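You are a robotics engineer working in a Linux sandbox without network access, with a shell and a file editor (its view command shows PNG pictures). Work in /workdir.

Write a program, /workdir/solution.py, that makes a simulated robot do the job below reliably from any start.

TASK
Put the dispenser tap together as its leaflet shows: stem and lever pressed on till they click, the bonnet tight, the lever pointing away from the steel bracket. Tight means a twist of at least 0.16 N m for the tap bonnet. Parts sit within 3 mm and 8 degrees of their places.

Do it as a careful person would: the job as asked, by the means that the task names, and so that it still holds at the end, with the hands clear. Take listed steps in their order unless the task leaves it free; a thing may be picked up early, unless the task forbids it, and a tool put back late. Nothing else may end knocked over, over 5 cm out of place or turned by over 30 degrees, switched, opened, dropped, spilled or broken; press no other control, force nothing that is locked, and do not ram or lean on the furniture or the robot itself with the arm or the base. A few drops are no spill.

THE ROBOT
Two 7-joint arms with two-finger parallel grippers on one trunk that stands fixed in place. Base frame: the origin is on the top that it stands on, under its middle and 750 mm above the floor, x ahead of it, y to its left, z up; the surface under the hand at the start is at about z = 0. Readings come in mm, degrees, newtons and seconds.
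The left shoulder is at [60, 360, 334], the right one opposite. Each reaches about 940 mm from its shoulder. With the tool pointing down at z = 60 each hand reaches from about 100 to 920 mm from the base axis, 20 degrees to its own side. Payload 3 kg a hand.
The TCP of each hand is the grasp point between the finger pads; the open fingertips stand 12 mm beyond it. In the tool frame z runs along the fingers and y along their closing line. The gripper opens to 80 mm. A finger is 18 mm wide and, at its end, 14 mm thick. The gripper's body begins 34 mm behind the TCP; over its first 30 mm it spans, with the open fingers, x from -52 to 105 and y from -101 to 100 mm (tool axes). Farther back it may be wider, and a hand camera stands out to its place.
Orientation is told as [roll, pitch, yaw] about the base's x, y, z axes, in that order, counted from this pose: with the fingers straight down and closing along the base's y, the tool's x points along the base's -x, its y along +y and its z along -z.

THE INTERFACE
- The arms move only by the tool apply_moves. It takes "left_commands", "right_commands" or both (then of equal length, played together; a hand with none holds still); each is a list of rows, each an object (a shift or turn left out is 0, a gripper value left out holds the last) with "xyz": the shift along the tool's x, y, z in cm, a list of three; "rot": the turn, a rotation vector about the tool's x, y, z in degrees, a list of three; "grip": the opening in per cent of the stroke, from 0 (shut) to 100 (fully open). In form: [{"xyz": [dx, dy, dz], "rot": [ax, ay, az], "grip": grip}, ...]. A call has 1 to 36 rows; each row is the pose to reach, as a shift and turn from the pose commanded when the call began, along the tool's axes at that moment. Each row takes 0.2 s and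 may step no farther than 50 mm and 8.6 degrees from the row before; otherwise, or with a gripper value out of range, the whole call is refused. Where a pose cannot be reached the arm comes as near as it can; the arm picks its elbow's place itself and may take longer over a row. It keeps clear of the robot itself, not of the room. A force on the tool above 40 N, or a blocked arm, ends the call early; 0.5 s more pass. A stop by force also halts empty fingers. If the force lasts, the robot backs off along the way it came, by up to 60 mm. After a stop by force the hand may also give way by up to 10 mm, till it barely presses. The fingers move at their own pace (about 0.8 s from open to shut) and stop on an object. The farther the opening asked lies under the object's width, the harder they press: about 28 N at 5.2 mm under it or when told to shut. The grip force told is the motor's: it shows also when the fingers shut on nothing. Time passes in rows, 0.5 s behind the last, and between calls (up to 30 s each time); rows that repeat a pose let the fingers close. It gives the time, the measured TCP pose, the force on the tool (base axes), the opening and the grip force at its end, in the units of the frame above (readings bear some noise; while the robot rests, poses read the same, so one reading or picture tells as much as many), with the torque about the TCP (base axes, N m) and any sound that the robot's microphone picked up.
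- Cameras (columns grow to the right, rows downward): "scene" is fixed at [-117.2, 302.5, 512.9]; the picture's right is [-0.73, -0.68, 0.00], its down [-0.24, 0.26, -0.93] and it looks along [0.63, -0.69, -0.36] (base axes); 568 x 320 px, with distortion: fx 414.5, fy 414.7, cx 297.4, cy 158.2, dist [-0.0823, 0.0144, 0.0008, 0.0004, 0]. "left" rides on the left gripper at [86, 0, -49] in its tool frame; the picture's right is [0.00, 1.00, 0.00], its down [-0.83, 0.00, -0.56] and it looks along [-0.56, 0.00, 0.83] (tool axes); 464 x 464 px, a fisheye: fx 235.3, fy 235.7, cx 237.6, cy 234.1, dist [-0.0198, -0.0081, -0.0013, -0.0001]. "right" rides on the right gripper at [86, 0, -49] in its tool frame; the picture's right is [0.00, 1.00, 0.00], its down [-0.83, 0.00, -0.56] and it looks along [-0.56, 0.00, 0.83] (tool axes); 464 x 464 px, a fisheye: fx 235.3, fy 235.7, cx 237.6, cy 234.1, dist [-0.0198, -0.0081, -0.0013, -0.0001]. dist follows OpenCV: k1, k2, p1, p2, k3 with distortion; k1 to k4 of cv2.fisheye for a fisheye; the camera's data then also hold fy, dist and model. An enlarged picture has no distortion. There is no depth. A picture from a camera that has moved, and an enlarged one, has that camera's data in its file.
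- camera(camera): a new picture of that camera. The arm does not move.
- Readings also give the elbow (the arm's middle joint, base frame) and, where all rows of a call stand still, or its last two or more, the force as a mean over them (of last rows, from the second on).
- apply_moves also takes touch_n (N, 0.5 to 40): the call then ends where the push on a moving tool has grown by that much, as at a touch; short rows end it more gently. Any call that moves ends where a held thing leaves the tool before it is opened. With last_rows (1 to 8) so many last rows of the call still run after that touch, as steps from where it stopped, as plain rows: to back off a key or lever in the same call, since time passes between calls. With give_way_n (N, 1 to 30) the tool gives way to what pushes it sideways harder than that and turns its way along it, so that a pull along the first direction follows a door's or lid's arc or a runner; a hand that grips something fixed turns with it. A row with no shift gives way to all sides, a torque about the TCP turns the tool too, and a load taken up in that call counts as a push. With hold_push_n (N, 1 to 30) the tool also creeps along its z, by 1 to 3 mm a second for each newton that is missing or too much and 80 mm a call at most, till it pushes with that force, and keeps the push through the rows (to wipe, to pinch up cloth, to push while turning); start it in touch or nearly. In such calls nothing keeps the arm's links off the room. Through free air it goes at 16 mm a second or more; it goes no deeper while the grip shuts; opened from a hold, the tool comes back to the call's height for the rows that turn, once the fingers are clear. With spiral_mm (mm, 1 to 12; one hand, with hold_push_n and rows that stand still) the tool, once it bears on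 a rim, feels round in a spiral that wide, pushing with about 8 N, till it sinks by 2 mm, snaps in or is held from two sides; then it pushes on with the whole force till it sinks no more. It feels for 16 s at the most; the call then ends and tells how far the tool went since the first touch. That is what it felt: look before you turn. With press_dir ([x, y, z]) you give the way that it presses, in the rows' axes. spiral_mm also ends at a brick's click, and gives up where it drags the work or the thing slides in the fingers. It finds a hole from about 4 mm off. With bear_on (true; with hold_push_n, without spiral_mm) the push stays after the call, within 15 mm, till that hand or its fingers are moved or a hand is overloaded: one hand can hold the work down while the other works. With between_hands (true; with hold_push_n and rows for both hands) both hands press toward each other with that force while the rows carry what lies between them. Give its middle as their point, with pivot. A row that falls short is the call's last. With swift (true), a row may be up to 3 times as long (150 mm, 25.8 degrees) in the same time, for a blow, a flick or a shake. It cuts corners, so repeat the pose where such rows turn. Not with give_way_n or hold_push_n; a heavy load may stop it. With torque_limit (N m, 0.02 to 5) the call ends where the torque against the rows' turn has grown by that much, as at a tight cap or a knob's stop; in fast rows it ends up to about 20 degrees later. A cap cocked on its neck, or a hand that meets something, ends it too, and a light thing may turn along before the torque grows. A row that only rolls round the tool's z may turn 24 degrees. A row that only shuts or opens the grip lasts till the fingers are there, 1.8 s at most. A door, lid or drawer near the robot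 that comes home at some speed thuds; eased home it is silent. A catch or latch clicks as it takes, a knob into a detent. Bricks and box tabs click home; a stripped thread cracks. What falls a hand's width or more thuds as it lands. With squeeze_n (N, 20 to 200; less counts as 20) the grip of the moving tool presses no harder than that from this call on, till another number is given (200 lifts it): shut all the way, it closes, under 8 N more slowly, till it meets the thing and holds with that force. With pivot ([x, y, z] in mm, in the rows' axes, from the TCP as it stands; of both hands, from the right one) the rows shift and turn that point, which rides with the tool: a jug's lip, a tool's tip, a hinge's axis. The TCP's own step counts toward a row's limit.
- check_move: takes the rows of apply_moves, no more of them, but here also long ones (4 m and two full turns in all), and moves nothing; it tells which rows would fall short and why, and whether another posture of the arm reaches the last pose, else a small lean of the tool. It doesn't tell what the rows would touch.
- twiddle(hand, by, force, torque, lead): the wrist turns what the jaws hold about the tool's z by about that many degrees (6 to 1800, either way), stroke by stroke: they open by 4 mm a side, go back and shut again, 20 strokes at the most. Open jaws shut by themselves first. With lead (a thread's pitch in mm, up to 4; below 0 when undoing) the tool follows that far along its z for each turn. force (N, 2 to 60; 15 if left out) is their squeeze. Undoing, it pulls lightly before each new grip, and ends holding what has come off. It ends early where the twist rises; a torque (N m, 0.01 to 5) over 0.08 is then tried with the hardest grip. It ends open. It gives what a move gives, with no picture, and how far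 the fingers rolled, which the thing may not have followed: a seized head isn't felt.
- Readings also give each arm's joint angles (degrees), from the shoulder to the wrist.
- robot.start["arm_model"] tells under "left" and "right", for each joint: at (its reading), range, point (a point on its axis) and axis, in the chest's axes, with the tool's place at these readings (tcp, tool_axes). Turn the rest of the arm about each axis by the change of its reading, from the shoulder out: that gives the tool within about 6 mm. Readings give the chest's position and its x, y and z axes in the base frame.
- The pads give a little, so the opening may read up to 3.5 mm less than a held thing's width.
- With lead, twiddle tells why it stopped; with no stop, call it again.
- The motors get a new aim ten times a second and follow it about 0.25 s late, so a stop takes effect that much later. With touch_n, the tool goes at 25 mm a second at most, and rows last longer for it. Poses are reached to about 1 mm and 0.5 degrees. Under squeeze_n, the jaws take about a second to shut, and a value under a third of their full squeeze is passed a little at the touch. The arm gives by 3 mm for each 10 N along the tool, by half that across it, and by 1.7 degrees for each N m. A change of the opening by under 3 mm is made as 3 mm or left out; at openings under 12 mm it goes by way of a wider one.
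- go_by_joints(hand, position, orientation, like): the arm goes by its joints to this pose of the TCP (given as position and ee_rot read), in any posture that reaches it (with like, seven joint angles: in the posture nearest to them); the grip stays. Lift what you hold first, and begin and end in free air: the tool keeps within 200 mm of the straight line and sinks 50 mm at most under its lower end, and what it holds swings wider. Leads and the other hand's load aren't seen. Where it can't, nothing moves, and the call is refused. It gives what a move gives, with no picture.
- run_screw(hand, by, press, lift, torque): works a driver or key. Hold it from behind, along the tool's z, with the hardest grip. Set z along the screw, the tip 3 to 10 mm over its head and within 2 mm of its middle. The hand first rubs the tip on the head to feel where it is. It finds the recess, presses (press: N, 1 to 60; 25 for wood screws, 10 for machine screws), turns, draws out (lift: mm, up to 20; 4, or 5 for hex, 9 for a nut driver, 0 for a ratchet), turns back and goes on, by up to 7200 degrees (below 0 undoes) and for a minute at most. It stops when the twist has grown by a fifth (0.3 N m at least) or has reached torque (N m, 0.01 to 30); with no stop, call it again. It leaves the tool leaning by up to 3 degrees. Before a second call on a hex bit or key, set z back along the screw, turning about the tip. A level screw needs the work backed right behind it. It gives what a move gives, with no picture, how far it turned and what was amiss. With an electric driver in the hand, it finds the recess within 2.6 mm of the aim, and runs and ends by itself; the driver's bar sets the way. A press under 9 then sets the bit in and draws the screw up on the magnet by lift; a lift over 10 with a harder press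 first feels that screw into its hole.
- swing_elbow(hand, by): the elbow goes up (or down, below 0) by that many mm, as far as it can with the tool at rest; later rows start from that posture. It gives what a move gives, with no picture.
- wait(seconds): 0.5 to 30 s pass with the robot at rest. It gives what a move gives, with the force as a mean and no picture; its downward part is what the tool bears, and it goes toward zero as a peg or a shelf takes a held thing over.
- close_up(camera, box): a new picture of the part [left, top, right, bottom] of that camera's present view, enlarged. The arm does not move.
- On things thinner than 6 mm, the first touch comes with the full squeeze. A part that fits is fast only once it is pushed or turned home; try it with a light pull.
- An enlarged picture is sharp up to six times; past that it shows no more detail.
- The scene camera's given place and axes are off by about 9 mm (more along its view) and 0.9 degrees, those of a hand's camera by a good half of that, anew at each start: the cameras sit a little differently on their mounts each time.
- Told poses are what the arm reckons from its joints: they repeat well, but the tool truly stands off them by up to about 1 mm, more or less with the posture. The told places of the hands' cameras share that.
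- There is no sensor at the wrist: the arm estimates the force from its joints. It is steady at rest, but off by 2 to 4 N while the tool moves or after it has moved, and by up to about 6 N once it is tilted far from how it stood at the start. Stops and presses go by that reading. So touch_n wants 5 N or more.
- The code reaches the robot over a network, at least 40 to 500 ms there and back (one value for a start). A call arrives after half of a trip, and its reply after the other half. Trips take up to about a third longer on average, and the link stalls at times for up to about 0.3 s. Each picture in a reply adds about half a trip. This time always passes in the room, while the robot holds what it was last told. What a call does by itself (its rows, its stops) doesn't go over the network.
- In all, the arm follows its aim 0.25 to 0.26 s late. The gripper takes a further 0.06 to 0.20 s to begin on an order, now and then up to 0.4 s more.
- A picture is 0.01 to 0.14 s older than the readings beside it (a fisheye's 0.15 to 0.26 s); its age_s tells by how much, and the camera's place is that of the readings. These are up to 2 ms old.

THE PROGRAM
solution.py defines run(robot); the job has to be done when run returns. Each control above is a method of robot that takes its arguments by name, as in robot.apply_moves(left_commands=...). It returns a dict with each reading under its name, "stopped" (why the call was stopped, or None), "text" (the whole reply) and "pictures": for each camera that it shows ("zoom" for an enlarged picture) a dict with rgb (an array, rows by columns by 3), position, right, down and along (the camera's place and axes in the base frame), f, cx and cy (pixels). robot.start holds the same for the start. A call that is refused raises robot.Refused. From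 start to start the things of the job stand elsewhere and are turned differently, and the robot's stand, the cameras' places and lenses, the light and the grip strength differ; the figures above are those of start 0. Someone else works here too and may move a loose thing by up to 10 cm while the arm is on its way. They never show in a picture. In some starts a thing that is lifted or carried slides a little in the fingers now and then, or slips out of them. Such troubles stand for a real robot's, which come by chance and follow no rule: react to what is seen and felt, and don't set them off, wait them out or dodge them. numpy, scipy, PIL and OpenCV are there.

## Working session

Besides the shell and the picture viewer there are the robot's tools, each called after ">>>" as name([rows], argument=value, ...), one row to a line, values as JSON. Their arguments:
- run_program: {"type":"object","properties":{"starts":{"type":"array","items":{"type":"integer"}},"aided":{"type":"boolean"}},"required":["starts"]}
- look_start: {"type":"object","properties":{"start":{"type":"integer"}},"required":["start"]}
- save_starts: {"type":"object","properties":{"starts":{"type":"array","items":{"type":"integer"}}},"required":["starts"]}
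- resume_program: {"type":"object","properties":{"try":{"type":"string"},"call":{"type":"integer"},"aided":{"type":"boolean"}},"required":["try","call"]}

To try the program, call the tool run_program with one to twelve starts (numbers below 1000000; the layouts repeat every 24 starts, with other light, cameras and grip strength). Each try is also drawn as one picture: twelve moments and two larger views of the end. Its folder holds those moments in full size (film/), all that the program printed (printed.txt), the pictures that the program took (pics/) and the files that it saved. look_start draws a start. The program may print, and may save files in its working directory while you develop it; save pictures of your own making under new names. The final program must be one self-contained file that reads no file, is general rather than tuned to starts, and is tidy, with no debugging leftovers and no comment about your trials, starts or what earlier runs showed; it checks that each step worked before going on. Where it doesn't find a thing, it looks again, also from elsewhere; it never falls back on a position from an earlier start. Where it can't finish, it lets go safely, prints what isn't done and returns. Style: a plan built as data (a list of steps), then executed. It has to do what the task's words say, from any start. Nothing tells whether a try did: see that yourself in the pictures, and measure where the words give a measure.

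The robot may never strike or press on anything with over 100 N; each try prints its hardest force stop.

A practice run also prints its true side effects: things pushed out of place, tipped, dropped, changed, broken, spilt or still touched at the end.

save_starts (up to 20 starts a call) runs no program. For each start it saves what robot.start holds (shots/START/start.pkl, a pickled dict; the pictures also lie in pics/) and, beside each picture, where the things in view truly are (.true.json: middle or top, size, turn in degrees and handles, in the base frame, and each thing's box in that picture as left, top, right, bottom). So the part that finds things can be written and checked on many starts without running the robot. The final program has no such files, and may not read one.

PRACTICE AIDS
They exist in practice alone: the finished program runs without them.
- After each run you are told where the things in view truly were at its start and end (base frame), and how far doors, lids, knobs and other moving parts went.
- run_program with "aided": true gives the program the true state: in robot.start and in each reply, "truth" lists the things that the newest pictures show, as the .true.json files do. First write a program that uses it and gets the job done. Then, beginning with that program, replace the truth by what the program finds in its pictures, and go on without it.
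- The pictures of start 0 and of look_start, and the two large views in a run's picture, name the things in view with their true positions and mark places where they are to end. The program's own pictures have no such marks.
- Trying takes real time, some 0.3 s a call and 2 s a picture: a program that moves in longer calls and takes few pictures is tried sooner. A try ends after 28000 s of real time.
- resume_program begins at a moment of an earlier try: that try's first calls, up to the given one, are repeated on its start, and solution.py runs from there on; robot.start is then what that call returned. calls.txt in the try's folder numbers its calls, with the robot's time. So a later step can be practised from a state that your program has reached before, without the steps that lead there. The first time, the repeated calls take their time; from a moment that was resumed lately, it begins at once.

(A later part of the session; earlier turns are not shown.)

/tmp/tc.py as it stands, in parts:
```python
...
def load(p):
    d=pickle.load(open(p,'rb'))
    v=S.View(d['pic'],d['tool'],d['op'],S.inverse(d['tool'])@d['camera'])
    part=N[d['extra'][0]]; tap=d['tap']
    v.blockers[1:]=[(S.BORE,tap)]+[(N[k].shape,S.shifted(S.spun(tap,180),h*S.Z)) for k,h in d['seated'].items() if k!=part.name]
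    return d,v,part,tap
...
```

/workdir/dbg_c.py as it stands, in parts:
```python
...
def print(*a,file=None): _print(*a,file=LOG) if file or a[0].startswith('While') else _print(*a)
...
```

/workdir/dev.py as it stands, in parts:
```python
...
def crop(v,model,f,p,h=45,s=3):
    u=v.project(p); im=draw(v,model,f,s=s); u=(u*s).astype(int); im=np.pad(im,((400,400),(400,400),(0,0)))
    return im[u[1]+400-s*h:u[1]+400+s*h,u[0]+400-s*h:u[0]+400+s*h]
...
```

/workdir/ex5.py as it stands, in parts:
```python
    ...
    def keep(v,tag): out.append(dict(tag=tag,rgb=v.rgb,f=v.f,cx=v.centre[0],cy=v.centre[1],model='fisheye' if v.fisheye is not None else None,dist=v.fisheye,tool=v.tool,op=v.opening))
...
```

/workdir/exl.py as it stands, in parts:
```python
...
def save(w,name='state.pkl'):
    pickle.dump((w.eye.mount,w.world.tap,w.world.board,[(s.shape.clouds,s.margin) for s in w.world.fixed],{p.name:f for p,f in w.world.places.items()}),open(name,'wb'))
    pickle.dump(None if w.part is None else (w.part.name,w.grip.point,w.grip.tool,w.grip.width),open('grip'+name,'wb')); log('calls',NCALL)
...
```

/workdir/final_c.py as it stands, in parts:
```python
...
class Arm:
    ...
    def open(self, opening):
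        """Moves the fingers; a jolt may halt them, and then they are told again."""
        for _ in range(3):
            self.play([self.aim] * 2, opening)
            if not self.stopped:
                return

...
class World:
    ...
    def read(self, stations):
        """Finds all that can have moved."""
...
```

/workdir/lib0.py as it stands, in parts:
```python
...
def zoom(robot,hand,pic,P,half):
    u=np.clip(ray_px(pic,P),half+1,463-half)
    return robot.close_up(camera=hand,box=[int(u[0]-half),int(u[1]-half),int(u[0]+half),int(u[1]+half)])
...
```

>>> run_program(starts=[176,177,178,179,180,181,182,183,184,185,186,187])

```text
start 176: the program ran to its end; ended at 502 s after 375 calls; force stops 0; side effects: none; picture: runs/053_start176/film.png
truly, at the start (base frame, mm): seal cup middle [218.0, -575.0, 10.0], turned -53.0 degrees; tap spring middle [513.0, -416.0, 6.0], turned 151.0 degrees; valve stem middle [435.0, -292.0, 6.0], turned 148.0 degrees; tap bonnet middle [294.0, -358.0, 10.0], turned 75.0 degrees; blue tap lever middle [374.0, -502.0, 20.0], turned 19.0 degrees; mill spindle middle [403.0, -95.0, 68.0], turned -90.0 degrees; hand mill leaflet middle [642.0, 230.0, 133.0], turned -90.0 degrees; spring collar middle [403.0, -41.0, 18.0], turned -90.0 degrees; mill spring middle [403.0, 13.0, 20.0], turned -90.0 degrees; grind ring middle [406.0, 67.0, 21.0], turned -90.0 degrees; tap parts board middle [348.0, -495.0, 13.0], turned -90.0 degrees; dispenser tap leaflet middle [645.0, -400.0, 133.0], turned -89.0 degrees; thumb nut middle [346.0, -44.0, 21.0], turned -90.0 degrees; thumb nut middle [346.0, 9.0, 21.0], turned -90.0 degrees; domed nut middle [346.0, -98.0, 23.0], turned -90.0 degrees; mill parts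 board middle [348.0, -15.0, 11.0], turned -90.0 degrees
truly, at the end (base frame, mm): tap spring middle [340.0, -316.0, 74.0], turned 147.0 degrees; valve stem middle [338.0, -315.0, 77.0], turned -97.0 degrees; tap bonnet middle [338.0, -315.0, 73.0], turned 60.0 degrees; blue tap lever middle [323.0, -315.0, 93.0], turned -90.0 degrees; mill spindle middle [403.0, -95.0, 68.0], turned -90.0 degrees; domed nut middle [346.0, -98.0, 23.0], turned -90.0 degrees; crank knob middle [290.0, -70.0, 29.0], turned -90.0 degrees; hand mill leaflet middle [642.0, 230.0, 133.0], turned -90.0 degrees; thumb nut middle [346.0, -44.0, 21.0], turned -90.0 degrees; spring collar middle [403.0, -41.0, 18.0], turned -90.0 degrees; mill parts board middle [348.0, -15.0, 11.0], turned -90.0 degrees; thumb nut middle [346.0, 9.0, 21.0], turned -90.0 degrees; mill spring middle [403.0, 13.0, 20.0], turned -90.0 degrees; tap parts board middle [348.0, -495.0, 13.0], turned -90.0 degrees; mill case middle [333.0, 200.0, 69.0], turned -90.0 degrees; mill crank middle [288.0, 31.0, 25.0], turned -90.0 degrees
The tap is assembled.

start 177: the program ran to its end; ended at 627 s after 439 calls; force stops 0; side effects: none; picture: runs/053_start177/film.png
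truly, at the start (base frame, mm): seal cup middle [447.0, -576.0, 10.0], turned -83.0 degrees; tap spring middle [268.0, -531.0, 20.0], turned -52.0 degrees; valve stem middle [458.0, -460.0, 6.0], turned 1.0 degrees; tap bonnet middle [178.0, -600.0, 10.0], turned 75.0 degrees; blue tap lever middle [321.0, -579.0, 16.0], turned 80.0 degrees; hand mill leaflet middle [642.0, 130.0, 133.0], turned -90.0 degrees; grind ring middle [406.0, -33.0, 21.0], turned -90.0 degrees; dispenser tap leaflet middle [635.0, -456.0, 133.0], turned -92.0 degrees; mill spring middle [403.0, -87.0, 20.0], turned -90.0 degrees; mill spindle middle [403.0, -195.0, 68.0], turned -90.0 degrees; spring collar middle [403.0, -141.0, 18.0], turned -90.0 degrees; cone burr middle [342.0, -35.0, 23.0], turned -90.0 degrees; thumb nut middle [346.0, -91.0, 21.0], turned -90.0 degrees; mill case middle [333.0, 100.0, 69.0], turned -90.0 degrees; thumb nut middle [346.0, -144.0, 21.0], turned -90.0 degrees; mill parts board middle [348.0, -115.0, 11.0], turned -90.0 degrees
truly, at the end (base frame, mm): seal cup middle [339.0, -415.0, 56.0], turned 113.0 degrees; valve stem middle [339.0, -415.0, 77.0], turned -78.0 degrees; tap bonnet middle [338.0, -415.0, 73.0], turned -67.0 degrees; blue tap lever middle [323.0, -415.0, 93.0], turned -90.0 degrees; mill spindle middle [403.0, -195.0, 68.0], turned -90.0 degrees; domed nut middle [346.0, -198.0, 23.0], turned -90.0 degrees; crank knob middle [290.0, -170.0, 29.0], turned -90.0 degrees; thumb nut middle [346.0, -144.0, 21.0], turned -90.0 degrees; spring collar middle [403.0, -141.0, 18.0], turned -90.0 degrees; thumb nut middle [346.0, -91.0, 21.0], turned -90.0 degrees; mill parts board middle [348.0, -115.0, 11.0], turned -90.0 degrees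; mill spring middle [403.0, -87.0, 20.0], turned -90.0 degrees; mill crank middle [288.0, -69.0, 25.0], turned -90.0 degrees; cone burr middle [342.0, -35.0, 23.0], turned -90.0 degrees; hand mill leaflet middle [642.0, 130.0, 133.0], turned -90.0 degrees; grind ring middle [406.0, -33.0, 21.0], turned -90.0 degrees
The tap is assembled.

start 178: the program ran to its end; ended at 492 s after 393 calls; force stops 0; side effects: none; picture: runs/053_start178/film.png
truly, at the start (base frame, mm): seal cup middle [298.0, -503.0, 10.0], turned 128.0 degrees; tap spring middle [318.0, -339.0, 20.0], turned -43.0 degrees; valve stem middle [157.0, -232.0, 6.0], turned 133.0 degrees; tap bonnet middle [235.0, -441.0, 10.0], turned 28.0 degrees; blue tap lever middle [420.0, -439.0, 6.0], turned 169.0 degrees; mill spindle middle [403.0, 5.0, 68.0], turned -90.0 degrees; spring collar middle [403.0, 59.0, 18.0], turned -90.0 degrees; domed nut middle [346.0, 2.0, 23.0], turned -90.0 degrees; dispenser tap leaflet middle [581.0, -241.0, 133.0], turned -82.0 degrees; thumb nut middle [346.0, 56.0, 21.0], turned -90.0 degrees; mill spring middle [403.0, 113.0, 20.0], turned -90.0 degrees; tap parts board middle [357.0, -377.0, 13.0], turned -99.0 degrees; crank knob middle [290.0, 30.0, 29.0], turned -90.0 degrees; thumb nut middle [346.0, 109.0, 21.0], turned -90.0 degrees; mill parts board middle [348.0, 85.0, 11.0], turned -90.0 degrees; grind ring middle [406.0, 167.0, 21.0], turned -90.0 degrees
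truly, at the end (base frame, mm): seal cup middle [339.0, -215.0, 56.0], turned -154.0 degrees; tap spring middle [340.0, -215.0, 74.0], turned 34.0 degrees; valve stem middle [339.0, -215.0, 77.0], turned -95.0 degrees; tap bonnet middle [338.0, -215.0, 73.0], turned 73.0 degrees; blue tap lever middle [323.0, -215.0, 93.0], turned -89.0 degrees; dispenser tap leaflet middle [581.0, -241.0, 133.0], turned -82.0 degrees; tap parts board middle [357.0, -377.0, 13.0], turned -99.0 degrees; hand mill leaflet middle [642.0, 330.0, 133.0], turned -90.0 degrees; mill spindle middle [403.0, 5.0, 68.0], turned -90.0 degrees; domed nut middle [346.0, 2.0, 23.0], turned -90.0 degrees; crank knob middle [290.0, 30.0, 29.0], turned -90.0 degrees; mill case middle [333.0, 300.0, 69.0], turned -90.0 degrees; grind ring middle [406.0, 167.0, 21.0], turned -90.0 degrees; mill spring middle [403.0, 113.0, 20.0], turned -90.0 degrees; thumb nut middle [346.0, 56.0, 21.0], turned -90.0 degrees; cone burr middle [342.0, 165.0, 23.0], turned -90.0 degrees
The tap is assembled.

start 179: the program ran to its end; ended at 556 s after 423 calls; force stops 0; side effects: none; picture: runs/053_start179/film.png
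truly, at the start (base frame, mm): seal cup middle [241.0, -334.0, 10.0], turned -15.0 degrees; tap spring middle [223.0, -575.0, 20.0], turned -99.0 degrees; valve stem middle [462.0, -468.0, 6.0], turned -64.0 degrees; tap bonnet middle [338.0, -361.0, 12.0], turned 70.0 degrees; blue tap lever middle [455.0, -524.0, 6.0], turned 66.0 degrees; mill spindle middle [403.0, -95.0, 68.0], turned -90.0 degrees; dispenser tap leaflet middle [623.0, -368.0, 133.0], turned -85.0 degrees; tap parts board middle [248.0, -503.0, 13.0], turned -65.0 degrees; spring collar middle [403.0, -41.0, 18.0], turned -90.0 degrees; mill spring middle [403.0, 13.0, 20.0], turned -90.0 degrees; domed nut middle [346.0, -98.0, 23.0], turned -90.0 degrees; grind ring middle [406.0, 67.0, 21.0], turned -90.0 degrees; thumb nut middle [346.0, -44.0, 21.0], turned -90.0 degrees; thumb nut middle [346.0, 9.0, 21.0], turned -90.0 degrees; mill parts board middle [348.0, -15.0, 11.0], turned -90.0 degrees; hand mill leaflet middle [642.0, 230.0, 133.0], turned -90.0 degrees
truly, at the end (base frame, mm): valve stem middle [338.0, -315.0, 77.0], turned -79.0 degrees; tap bonnet middle [338.0, -315.0, 73.0], turned 85.0 degrees; blue tap lever middle [323.0, -314.0, 93.0], turned -90.0 degrees; mill spindle middle [403.0, -95.0, 68.0], turned -90.0 degrees; domed nut middle [346.0, -98.0, 23.0], turned -90.0 degrees; crank knob middle [290.0, -70.0, 29.0], turned -90.0 degrees; hand mill leaflet middle [642.0, 230.0, 133.0], turned -90.0 degrees; thumb nut middle [346.0, -44.0, 21.0], turned -90.0 degrees; spring collar middle [403.0, -41.0, 18.0], turned -90.0 degrees; dispenser tap leaflet middle [623.0, -368.0, 133.0], turned -85.0 degrees; mill parts board middle [348.0, -15.0, 11.0], turned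 -90.0 degrees; thumb nut middle [346.0, 9.0, 21.0], turned -90.0 degrees; mill spring middle [403.0, 13.0, 20.0], turned -90.0 degrees; mill case middle [333.0, 200.0, 69.0], turned -90.0 degrees; mill crank middle [288.0, 31.0, 25.0], turned -90.0 degrees; tap parts board middle [248.0, -503.0, 13.0], turned -65.0 degrees
The tap is assembled.

start 180: the program ran to its end; ended at 696 s after 565 calls; force stops 0; side effects: none; picture: runs/053_start180/film.png
truly, at the start (base frame, mm): seal cup middle [405.0, -179.0, 10.0], turned -180.0 degrees; tap spring middle [231.0, -213.0, 6.0], turned 132.0 degrees; valve stem middle [489.0, -363.0, 6.0], turned -100.0 degrees; tap bonnet middle [402.0, -428.0, 19.0], turned 159.0 degrees; blue tap lever middle [262.0, -459.0, 10.0], turned 97.0 degrees; mill spindle middle [403.0, 5.0, 68.0], turned -90.0 degrees; dispenser tap leaflet middle [636.0, -307.0, 133.0], turned -91.0 degrees; spring collar middle [403.0, 59.0, 18.0], turned -90.0 degrees; tap parts board middle [330.0, -433.0, 13.0], turned -89.0 degrees; domed nut middle [346.0, 2.0, 23.0], turned -90.0 degrees; mill spring middle [403.0, 113.0, 20.0], turned -90.0 degrees; thumb nut middle [346.0, 56.0, 21.0], turned -90.0 degrees; crank knob middle [290.0, 30.0, 29.0], turned -90.0 degrees; mill parts board middle [348.0, 85.0, 11.0], turned -90.0 degrees; thumb nut middle [346.0, 109.0, 21.0], turned -90.0 degrees; grind ring middle [406.0, 167.0, 21.0], turned -90.0 degrees
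truly, at the end (base frame, mm): seal cup middle [338.0, -214.0, 56.0], turned 173.0 degrees; valve stem middle [338.0, -214.0, 77.0], turned -53.0 degrees; tap bonnet middle [338.0, -215.0, 73.0], turned -167.0 degrees; blue tap lever middle [323.0, -214.0, 93.0], turned -90.0 degrees; hand mill leaflet middle [642.0, 330.0, 133.0], turned -90.0 degrees; mill spindle middle [403.0, 5.0, 68.0], turned -90.0 degrees; tap parts board middle [330.0, -433.0, 13.0], turned -89.0 degrees; dispenser tap leaflet middle [636.0, -307.0, 133.0], turned -91.0 degrees; domed nut middle [346.0, 2.0, 23.0], turned -90.0 degrees; crank knob middle [290.0, 30.0, 29.0], turned -90.0 degrees; mill case middle [333.0, 300.0, 69.0], turned -90.0 degrees; grind ring middle [406.0, 167.0, 21.0], turned -90.0 degrees; mill spring middle [403.0, 113.0, 20.0], turned -90.0 degrees; thumb nut middle [346.0, 56.0, 21.0], turned -90.0 degrees; cone burr middle [342.0, 165.0, 23.0], turned -90.0 degrees; spring collar middle [403.0, 59.0, 18.0], turned -90.0 degrees
While trying to put the bonnet on the body: the bonnet is not where it was
While trying to put the lever on the stem, pointing away from the bracket: the arm took another posture than it should
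The tap is assembled.

start 181: the program ran to its end; ended at 792 s after 566 calls; force stops 0; side effects: none; picture: runs/053_start181/film.png
truly, at the start (base frame, mm): seal cup middle [236.0, -264.0, 10.0], turned -133.0 degrees; tap spring middle [300.0, -515.0, 6.0], turned -139.0 degrees; valve stem middle [412.0, -242.0, 6.0], turned 175.0 degrees; tap bonnet middle [439.0, -496.0, 10.0], turned -41.0 degrees; blue tap lever middle [258.0, -411.0, 6.0], turned -116.0 degrees; dispenser tap leaflet middle [596.0, -290.0, 133.0], turned -94.0 degrees; tap parts board middle [348.0, -395.0, 13.0], turned -90.0 degrees; mill spindle middle [403.0, 5.0, 68.0], turned -90.0 degrees; spring collar middle [403.0, 59.0, 18.0], turned -90.0 degrees; domed nut middle [346.0, 2.0, 23.0], turned -90.0 degrees; thumb nut middle [346.0, 56.0, 21.0], turned -90.0 degrees; mill spring middle [403.0, 113.0, 20.0], turned -90.0 degrees; crank knob middle [290.0, 30.0, 29.0], turned -90.0 degrees; mill parts board middle [348.0, 85.0, 11.0], turned -90.0 degrees; thumb nut middle [346.0, 109.0, 21.0], turned -90.0 degrees; grind ring middle [406.0, 167.0, 21.0], turned -90.0 degrees
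truly, at the end (base frame, mm): valve stem middle [338.0, -214.0, 77.0], turned -104.0 degrees; tap bonnet middle [338.0, -215.0, 73.0], turned 57.0 degrees; blue tap lever middle [323.0, -215.0, 93.0], turned -89.0 degrees; tap parts board middle [348.0, -394.0, 13.0], turned -90.0 degrees; dispenser tap leaflet middle [596.0, -290.0, 133.0], turned -94.0 degrees; hand mill leaflet middle [642.0, 330.0, 133.0], turned -90.0 degrees; mill spindle middle [403.0, 5.0, 68.0], turned -90.0 degrees; domed nut middle [346.0, 2.0, 23.0], turned -90.0 degrees; crank knob middle [290.0, 30.0, 29.0], turned -90.0 degrees; mill case middle [333.0, 300.0, 69.0], turned -90.0 degrees; grind ring middle [406.0, 167.0, 21.0], turned -90.0 degrees; mill spring middle [403.0, 113.0, 20.0], turned -90.0 degrees; thumb nut middle [346.0, 56.0, 21.0], turned -90.0 degrees; cone burr middle [342.0, 165.0, 23.0], turned -90.0 degrees; spring collar middle [403.0, 59.0, 18.0], turned -90.0 degrees; thumb nut middle [346.0, 109.0, 21.0], turned -90.0 degrees
While trying to put the seal cup into the body: the seal cup is not where it was
The tap is assembled.

start 182: the program ran to its end; ended at 663 s after 435 calls; force stops 0; side effects: none; picture: runs/053_start182/film.png
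truly, at the start (base frame, mm): seal cup middle [372.0, -508.0, 10.0], turned -160.0 degrees; tap spring middle [263.0, -251.0, 6.0], turned 86.0 degrees; valve stem middle [252.0, -431.0, 6.0], turned -59.0 degrees; tap bonnet middle [242.0, -340.0, 10.0], turned 165.0 degrees; blue tap lever middle [448.0, -470.0, 6.0], turned 165.0 degrees; mill spindle middle [403.0, 5.0, 68.0], turned -90.0 degrees; tap parts board middle [371.0, -384.0, 13.0], turned -84.0 degrees; dispenser tap leaflet middle [610.0, -320.0, 133.0], turned -90.0 degrees; spring collar middle [403.0, 59.0, 18.0], turned -90.0 degrees; mill spring middle [403.0, 113.0, 20.0], turned -90.0 degrees; domed nut middle [346.0, 2.0, 23.0], turned -90.0 degrees; thumb nut middle [346.0, 56.0, 21.0], turned -90.0 degrees; grind ring middle [406.0, 167.0, 21.0], turned -90.0 degrees; thumb nut middle [346.0, 109.0, 21.0], turned -90.0 degrees; mill parts board middle [348.0, 85.0, 11.0], turned -90.0 degrees; crank knob middle [290.0, 30.0, 29.0], turned -90.0 degrees
truly, at the end (base frame, mm): tap bonnet middle [338.0, -215.0, 73.0], turned -60.0 degrees; blue tap lever middle [322.0, -215.0, 93.0], turned -90.0 degrees; tap parts board middle [366.0, -382.0, 13.0], turned -86.0 degrees; hand mill leaflet middle [642.0, 330.0, 133.0], turned -90.0 degrees; dispenser tap leaflet middle [610.0, -320.0, 133.0], turned -90.0 degrees; mill spindle middle [403.0, 5.0, 68.0], turned -90.0 degrees; domed nut middle [346.0, 2.0, 23.0], turned -90.0 degrees; crank knob middle [290.0, 30.0, 29.0], turned -90.0 degrees; mill case middle [333.0, 300.0, 69.0], turned -90.0 degrees; grind ring middle [406.0, 167.0, 21.0], turned -90.0 degrees; mill spring middle [403.0, 113.0, 20.0], turned -90.0 degrees; thumb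 nut middle [346.0, 56.0, 21.0], turned -90.0 degrees; cone burr middle [342.0, 165.0, 23.0], turned -90.0 degrees; spring collar middle [403.0, 59.0, 18.0], turned -90.0 degrees; thumb nut middle [346.0, 109.0, 21.0], turned -90.0 degrees; ring burr middle [423.0, 455.0, 9.0], turned -90.0 degrees
The tap is assembled.

start 183: the program ran to its end; ended at 520 s after 396 calls; force stops 0; side effects: none; picture: runs/053_start183/film.png
truly, at the start (base frame, mm): seal cup middle [417.0, -382.0, 10.0], turned 98.0 degrees; tap spring middle [452.0, -232.0, 6.0], turned 79.0 degrees; valve stem middle [448.0, -270.0, 6.0], turned -126.0 degrees; tap bonnet middle [389.0, -504.0, 10.0], turned 6.0 degrees; blue tap lever middle [228.0, -359.0, 20.0], turned 47.0 degrees; tap parts board middle [254.0, -369.0, 13.0], turned -115.0 degrees; dispenser tap leaflet middle [629.0, -257.0, 133.0], turned -88.0 degrees; mill spindle middle [403.0, 5.0, 68.0], turned -90.0 degrees; spring collar middle [403.0, 59.0, 18.0], turned -90.0 degrees; mill spring middle [403.0, 113.0, 20.0], turned -90.0 degrees; domed nut middle [346.0, 2.0, 23.0], turned -90.0 degrees; thumb nut middle [346.0, 56.0, 21.0], turned -90.0 degrees; grind ring middle [406.0, 167.0, 21.0], turned -90.0 degrees; thumb nut middle [346.0, 109.0, 21.0], turned -90.0 degrees; mill parts board middle [348.0, 85.0, 11.0], turned -90.0 degrees; crank knob middle [290.0, 30.0, 29.0], turned -90.0 degrees
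truly, at the end (base frame, mm): seal cup middle [338.0, -214.0, 56.0], turned 118.0 degrees; tap spring middle [338.0, -214.0, 74.0], turned -3.0 degrees; valve stem middle [338.0, -214.0, 77.0], turned -101.0 degrees; tap bonnet middle [338.0, -215.0, 73.0], turned -23.0 degrees; blue tap lever middle [322.0, -214.0, 93.0], turned -90.0 degrees; tap parts board middle [254.0, -369.0, 13.0], turned -115.0 degrees; hand mill leaflet middle [642.0, 330.0, 133.0], turned -90.0 degrees; mill spindle middle [403.0, 5.0, 68.0], turned -90.0 degrees; dispenser tap leaflet middle [629.0, -257.0, 133.0], turned -88.0 degrees; domed nut middle [346.0, 2.0, 23.0], turned -90.0 degrees; crank knob middle [290.0, 30.0, 29.0], turned -90.0 degrees; mill case middle [333.0, 300.0, 69.0], turned -90.0 degrees; grind ring middle [406.0, 167.0, 21.0], turned -90.0 degrees; mill spring middle [403.0, 113.0, 20.0], turned -90.0 degrees; thumb nut middle [346.0, 56.0, 21.0], turned -90.0 degrees; cone burr middle [342.0, 165.0, 23.0], turned -90.0 degrees
The tap is assembled.

start 184: the program ran to its end; ended at 611 s after 424 calls; force stops 0; side effects: none; picture: runs/053_start184/film.png
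truly, at the start (base frame, mm): seal cup middle [279.0, -174.0, 10.0], turned 60.0 degrees; tap spring middle [449.0, -449.0, 6.0], turned 170.0 degrees; valve stem middle [401.0, -292.0, 6.0], turned -19.0 degrees; tap bonnet middle [209.0, -291.0, 24.0], turned -17.0 degrees; blue tap lever middle [442.0, -391.0, 6.0], turned -46.0 degrees; mill spindle middle [403.0, 5.0, 68.0], turned -90.0 degrees; tap parts board middle [254.0, -356.0, 13.0], turned -82.0 degrees; dispenser tap leaflet middle [616.0, -295.0, 133.0], turned -87.0 degrees; spring collar middle [403.0, 59.0, 18.0], turned -90.0 degrees; mill spring middle [403.0, 113.0, 20.0], turned -90.0 degrees; domed nut middle [346.0, 2.0, 23.0], turned -90.0 degrees; grind ring middle [406.0, 167.0, 21.0], turned -90.0 degrees; thumb nut middle [346.0, 56.0, 21.0], turned -90.0 degrees; hand mill leaflet middle [642.0, 330.0, 133.0], turned -90.0 degrees; thumb nut middle [346.0, 109.0, 21.0], turned -90.0 degrees; mill parts board middle [348.0, 85.0, 11.0], turned -90.0 degrees
truly, at the end (base frame, mm): tap spring middle [339.0, -213.0, 74.0], turned 170.0 degrees; valve stem middle [338.0, -215.0, 77.0], turned -101.0 degrees; tap bonnet middle [338.0, -215.0, 73.0], turned 110.0 degrees; blue tap lever middle [323.0, -215.0, 93.0], turned -90.0 degrees; tap parts board middle [254.0, -356.0, 13.0], turned -82.0 degrees; hand mill leaflet middle [642.0, 330.0, 133.0], turned -90.0 degrees; dispenser tap leaflet middle [616.0, -295.0, 133.0], turned -87.0 degrees; mill spindle middle [403.0, 5.0, 68.0], turned -90.0 degrees; domed nut middle [346.0, 2.0, 23.0], turned -90.0 degrees; crank knob middle [290.0, 30.0, 29.0], turned -90.0 degrees; mill case middle [333.0, 300.0, 69.0], turned -90.0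 degrees; grind ring middle [406.0, 167.0, 21.0], turned -90.0 degrees; mill spring middle [403.0, 113.0, 20.0], turned -90.0 degrees; thumb nut middle [346.0, 56.0, 21.0], turned -90.0 degrees; cone burr middle [342.0, 165.0, 23.0], turned -90.0 degrees; spring collar middle [403.0, 59.0, 18.0], turned -90.0 degrees
The tap is assembled.

start 185: the program ran to its end; ended at 542 s after 423 calls; force stops 0; side effects: none; picture: runs/053_start185/film.png
truly, at the start (base frame, mm): seal cup middle [376.0, -460.0, 10.0], turned 117.0 degrees; tap spring middle [477.0, -285.0, 6.0], turned 28.0 degrees; valve stem middle [341.0, -501.0, 6.0], turned 27.0 degrees; tap bonnet middle [339.0, -337.0, 10.0], turned -163.0 degrees; blue tap lever middle [293.0, -436.0, 10.0], turned 169.0 degrees; mill spindle middle [403.0, 5.0, 68.0], turned -90.0 degrees; dispenser tap leaflet middle [621.0, -243.0, 133.0], turned -89.0 degrees; spring collar middle [403.0, 59.0, 18.0], turned -90.0 degrees; domed nut middle [346.0, 2.0, 23.0], turned -90.0 degrees; mill spring middle [403.0, 113.0, 20.0], turned -90.0 degrees; thumb nut middle [346.0, 56.0, 21.0], turned -90.0 degrees; tap parts board middle [253.0, -354.0, 13.0], turned -61.0 degrees; mill parts board middle [348.0, 85.0, 11.0], turned -90.0 degrees; thumb nut middle [346.0, 109.0, 21.0], turned -90.0 degrees; grind ring middle [406.0, 167.0, 21.0], turned -90.0 degrees; crank knob middle [290.0, 30.0, 29.0], turned -90.0 degrees
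truly, at the end (base frame, mm): seal cup middle [339.0, -215.0, 56.0], turned 90.0 degrees; tap spring middle [337.0, -216.0, 74.0], turned 65.0 degrees; valve stem middle [339.0, -215.0, 77.0], turned -78.0 degrees; tap bonnet middle [338.0, -215.0, 73.0], turned 167.0 degrees; blue tap lever middle [323.0, -215.0, 93.0], turned -91.0 degrees; tap parts board middle [253.0, -354.0, 13.0], turned -61.0 degrees; hand mill leaflet middle [642.0, 330.0, 133.0], turned -90.0 degrees; dispenser tap leaflet middle [621.0, -243.0, 133.0], turned -89.0 degrees; mill spindle middle [403.0, 5.0, 68.0], turned -90.0 degrees; domed nut middle [346.0, 2.0, 23.0], turned -90.0 degrees; crank knob middle [290.0, 30.0, 29.0], turned -90.0 degrees; mill case middle [333.0, 300.0, 69.0], turned -90.0 degrees; grind ring middle [406.0, 167.0, 21.0], turned -90.0 degrees; mill spring middle [403.0, 113.0, 20.0], turned -90.0 degrees; thumb nut middle [346.0, 56.0, 21.0], turned -90.0 degrees; cone burr middle [342.0, 165.0, 23.0], turned -90.0 degrees
The tap is assembled.

start 186: the program ran to its end; ended at 791 s after 585 calls; force stops 0; side effects: none; picture: runs/053_start186/film.png
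truly, at the start (base frame, mm): seal cup middle [416.0, -250.0, 10.0], turned 121.0 degrees; tap spring middle [452.0, -306.0, 6.0], turned 17.0 degrees; valve stem middle [502.0, -493.0, 6.0], turned -42.0 degrees; tap bonnet middle [455.0, -356.0, 10.0], turned 55.0 degrees; blue tap lever middle [394.0, -483.0, 10.0], turned -169.0 degrees; dispenser tap leaflet middle [601.0, -229.0, 133.0], turned -88.0 degrees; mill spindle middle [403.0, 5.0, 68.0], turned -90.0 degrees; tap parts board middle [348.0, -395.0, 13.0], turned -90.0 degrees; spring collar middle [403.0, 59.0, 18.0], turned -90.0 degrees; domed nut middle [346.0, 2.0, 23.0], turned -90.0 degrees; thumb nut middle [346.0, 56.0, 21.0], turned -90.0 degrees; mill spring middle [403.0, 113.0, 20.0], turned -90.0 degrees; crank knob middle [290.0, 30.0, 29.0], turned -90.0 degrees
truly, at the end (base frame, mm): seal cup middle [338.0, -214.0, 56.0], turned 136.0 degrees; tap spring middle [338.0, -214.0, 74.0], turned 44.0 degrees; valve stem middle [338.0, -214.0, 77.0], turned -109.0 degrees; tap bonnet middle [338.0, -215.0, 73.0], turned 13.0 degrees; blue tap lever middle [322.0, -214.0, 93.0], turned -90.0 degrees; tap parts board middle [348.0, -395.0, 13.0], turned -90.0 degrees; dispenser tap leaflet middle [601.0, -229.0, 133.0], turned -88.0 degrees; hand mill leaflet middle [642.0, 330.0, 133.0], turned -90.0 degrees; mill spindle middle [403.0, 5.0, 68.0], turned -90.0 degrees; domed nut middle [346.0, 2.0, 23.0], turned -90.0 degrees; crank knob middle [290.0, 30.0, 29.0], turned -90.0 degrees; mill case middle [333.0, 300.0, 69.0], turned -90.0 degrees; grind ring middle [406.0, 167.0, 21.0], turned -90.0 degrees; mill spring middle [403.0, 113.0, 20.0], turned -90.0 degrees; thumb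 nut middle [346.0, 56.0, 21.0], turned -90.0 degrees; cone burr middle [342.0, 165.0, 23.0], turned -90.0 degrees
While trying to put the stem into the seal cup: the stem is not in the fingers
While trying to put the stem into the seal cup: the stem is not in the fingers
While trying to put the spring over the stem: the spring is not where it was
The tap is assembled.

start 187: the program ran to its end; ended at 616 s after 463 calls; force stops 0; side effects: none; picture: runs/053_start187/film.png
truly, at the start (base frame, mm): seal cup middle [223.0, -265.0, 10.0], turned 140.0 degrees; tap spring middle [361.0, -506.0, 20.0], turned -78.0 degrees; valve stem middle [217.0, -522.0, 6.0], turned -17.0 degrees; tap bonnet middle [420.0, -424.0, 10.0], turned -34.0 degrees; blue tap lever middle [256.0, -604.0, 6.0], turned 140.0 degrees; dispenser tap leaflet middle [567.0, -390.0, 133.0], turned -91.0 degrees; tap parts board middle [310.0, -490.0, 13.0], turned -88.0 degrees; mill spindle middle [353.0, -95.0, 68.0], turned -90.0 degrees; spring collar middle [353.0, -41.0, 18.0], turned -90.0 degrees; mill spring middle [353.0, 13.0, 20.0], turned -90.0 degrees; hand mill leaflet middle [592.0, 230.0, 133.0], turned -90.0 degrees; grind ring middle [356.0, 67.0, 21.0], turned -90.0 degrees; thumb nut middle [296.0, -44.0, 21.0], turned -90.0 degrees; domed nut middle [296.0, -98.0, 23.0], turned -90.0 degrees; thumb nut middle [296.0, 9.0, 21.0], turned -90.0 degrees; mill parts board middle [298.0, -15.0, 11.0], turned -90.0 degrees
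truly, at the end (base frame, mm): tap bonnet middle [288.0, -315.0, 73.0], turned 82.0 degrees; blue tap lever middle [273.0, -315.0, 93.0], turned -90.0 degrees; mill spindle middle [353.0, -95.0, 68.0], turned -90.0 degrees; domed nut middle [296.0, -98.0, 23.0], turned -90.0 degrees; hand mill leaflet middle [592.0, 230.0, 133.0], turned -90.0 degrees; crank knob middle [240.0, -70.0, 29.0], turned -90.0 degrees; dispenser tap leaflet middle [567.0, -390.0, 133.0], turned -91.0 degrees; thumb nut middle [296.0, -44.0, 21.0], turned -90.0 degrees; spring collar middle [353.0, -41.0, 18.0], turned -90.0 degrees; mill parts board middle [298.0, -15.0, 11.0], turned -90.0 degrees; thumb nut middle [296.0, 9.0, 21.0], turned -90.0 degrees; mill spring middle [353.0, 13.0, 20.0], turned -90.0 degrees; tap parts board middle [309.0, -484.0, 13.0], turned -91.0 degrees; mill crank middle [238.0, 31.0, 25.0], turned -90.0 degrees; mill case middle [283.0, 200.0, 69.0], turned -90.0 degrees; ring burr middle [373.0, 355.0, 9.0], turned -90.0 degrees
The tap is assembled.
```

```bash
cd /workdir && cat > vf.py <<'E'
import sys,glob,json,numpy as np
from PIL import Image, ImageDraw
TAPS={0:(338.6,-315),1:(338.6,-315),2:(288.6,-365),3:(338.6,-315),6:(338.6,-415),8:(338.6,-315),9:(338.6,-415),11:(338.6,-315),19:(288.6,-315),22:(338.6,-315)}
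rows=[]
for r in sorted(glob.glob('/workdir/runs/%s_start*'%sys.argv[1])):
    s=int(r.split('start')[-1]); tap=np.array([*TAPS.get(s%24,(338.6,-215)),77.])
    fs=sorted(glob.glob(r+'/pics/*zoom.json'),key=lambda f:int(f.split('/')[-1].split('_')[0])); keep=[]
    for f in fs:
        j=json.load(open(f)); p,a=np.array(j['position']),np.array(j['along']); d=(tap-p)@a
        if np.linalg.norm(tap-p-d*a)<9 and 4.6<j['f']/d<7.5 and d>125: keep.append(f)
    rows.append((s,keep[:6]+fs[-1:]))
W=150; m=Image.new('RGB',(14*W,(len(rows)+1)//2*W))
for k,(s,fs) in enumerate(rows):
    for c,f in enumerate(fs):
        im=Image.open(f[:-4]+'png').convert('RGB')
        if f!=fs[-1]: im=im.crop((50,50,414,414))
        im=np.array(im.resize((W,W),Image.LANCZOS)).astype(float)
        im=Image.fromarray((255*np.clip(im/np.percentile(im,99.5),0,1)**0.7).astype('uint8'))
        ImageDraw.Draw(im).text((3,3),'%d %s'%(s,f.split('/')[-1][:3]),fill=(255,0,255)); m.paste(im,((k%2*7+c)*W,k//2*W))
m.save('/workdir/v/m1.png')
E
python3 vf.py 053
```

```text
(no output)
```

View /workdir/v/m1.png

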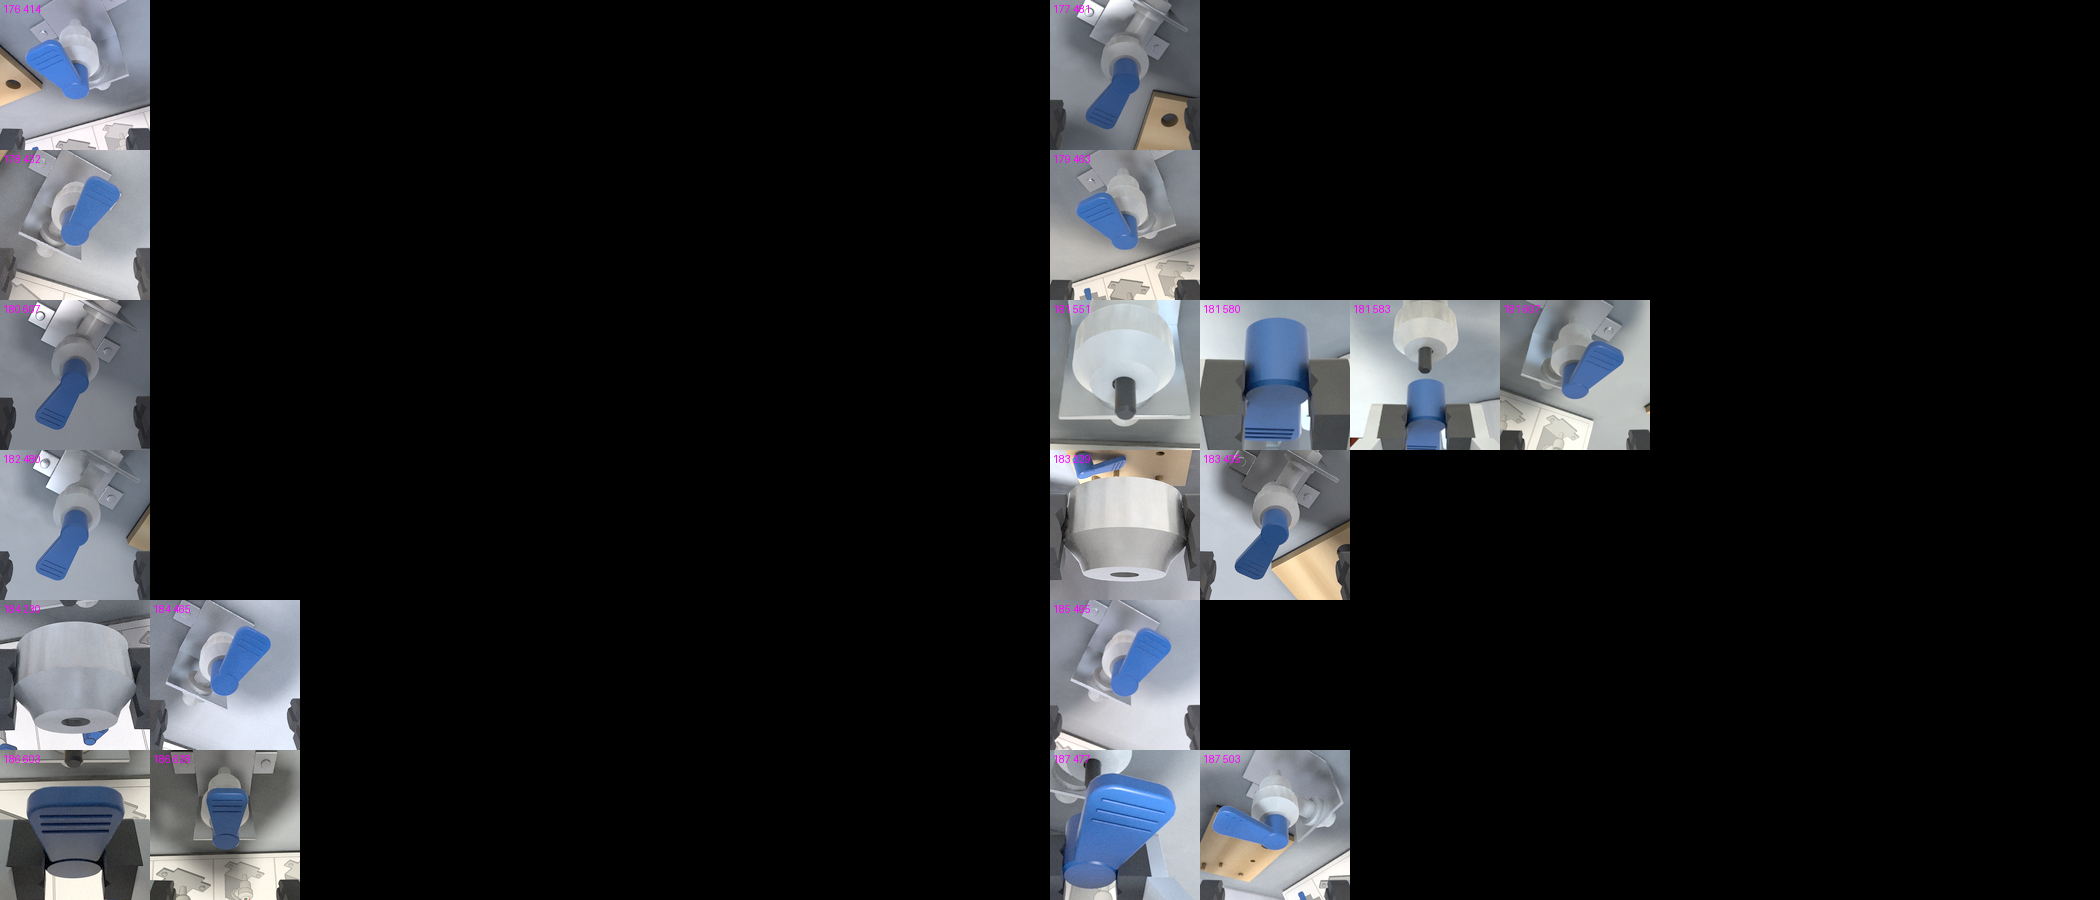

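```bash
cd /workdir && python3 - <<'E'
import glob,json,numpy as np
for f in ['087','382','467','069']:
    j=json.load(open('/workdir/runs/051_start168/pics/%s_zoom.json'%f)); p,a=np.array(j['position']),np.array(j['along']); tap=np.array([338.6,-315,77]); d=(tap-p)@a
    print(f,j['cx'],j['cy'],j['f'],d,j['f']/d,np.linalg.norm(tap-p-d*a),(tap-p)@j['right']/d*j['f']+j['cx'],(tap-p)@j['down']/d*j['f']+j['cy'])
E
```

```text
087 254.5 -52.3 780.7 118.74108 6.574809661492047 36.72588838514536 261.8904805480968 189.03082130464009
382 246.2 50.1 655.5 126.10126000000001 5.198203412083273 22.438556021624 253.28218827472463 166.49671530641317
467 253.8 -2.5 1003.2 143.6354 6.984350654504391 28.332389543929025 257.6085664119013 195.42092244669473
069 250.9 4.2 703.2 110.55545999999998 6.360608512686756 30.864220198376145 258.8655172526076 200.36282028947272
```

```bash
cd /workdir && python3 - <<'E'
s=open('vf.py').read()
s=s.replace("if np.linalg.norm(tap-p-d*a)<9 and 4.6<j['f']/d<7.5 and d>125: keep.append(f)",
"u=np.array([(tap-p)@j['right'],(tap-p)@j['down']])/d*j['f']+(j['cx'],j['cy'])\n        if np.linalg.norm(u-(240,205))<65 and 5.8<j['f']/d<8.5 and d>114: keep.append(f)")
s=s.replace("keep[:6]+fs[-1:]","keep[:7]").replace("if f!=fs[-1]: im","im")
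open('vf.py','w').write(s)
E
python3 vf.py 053
```

```text
(no output)
```

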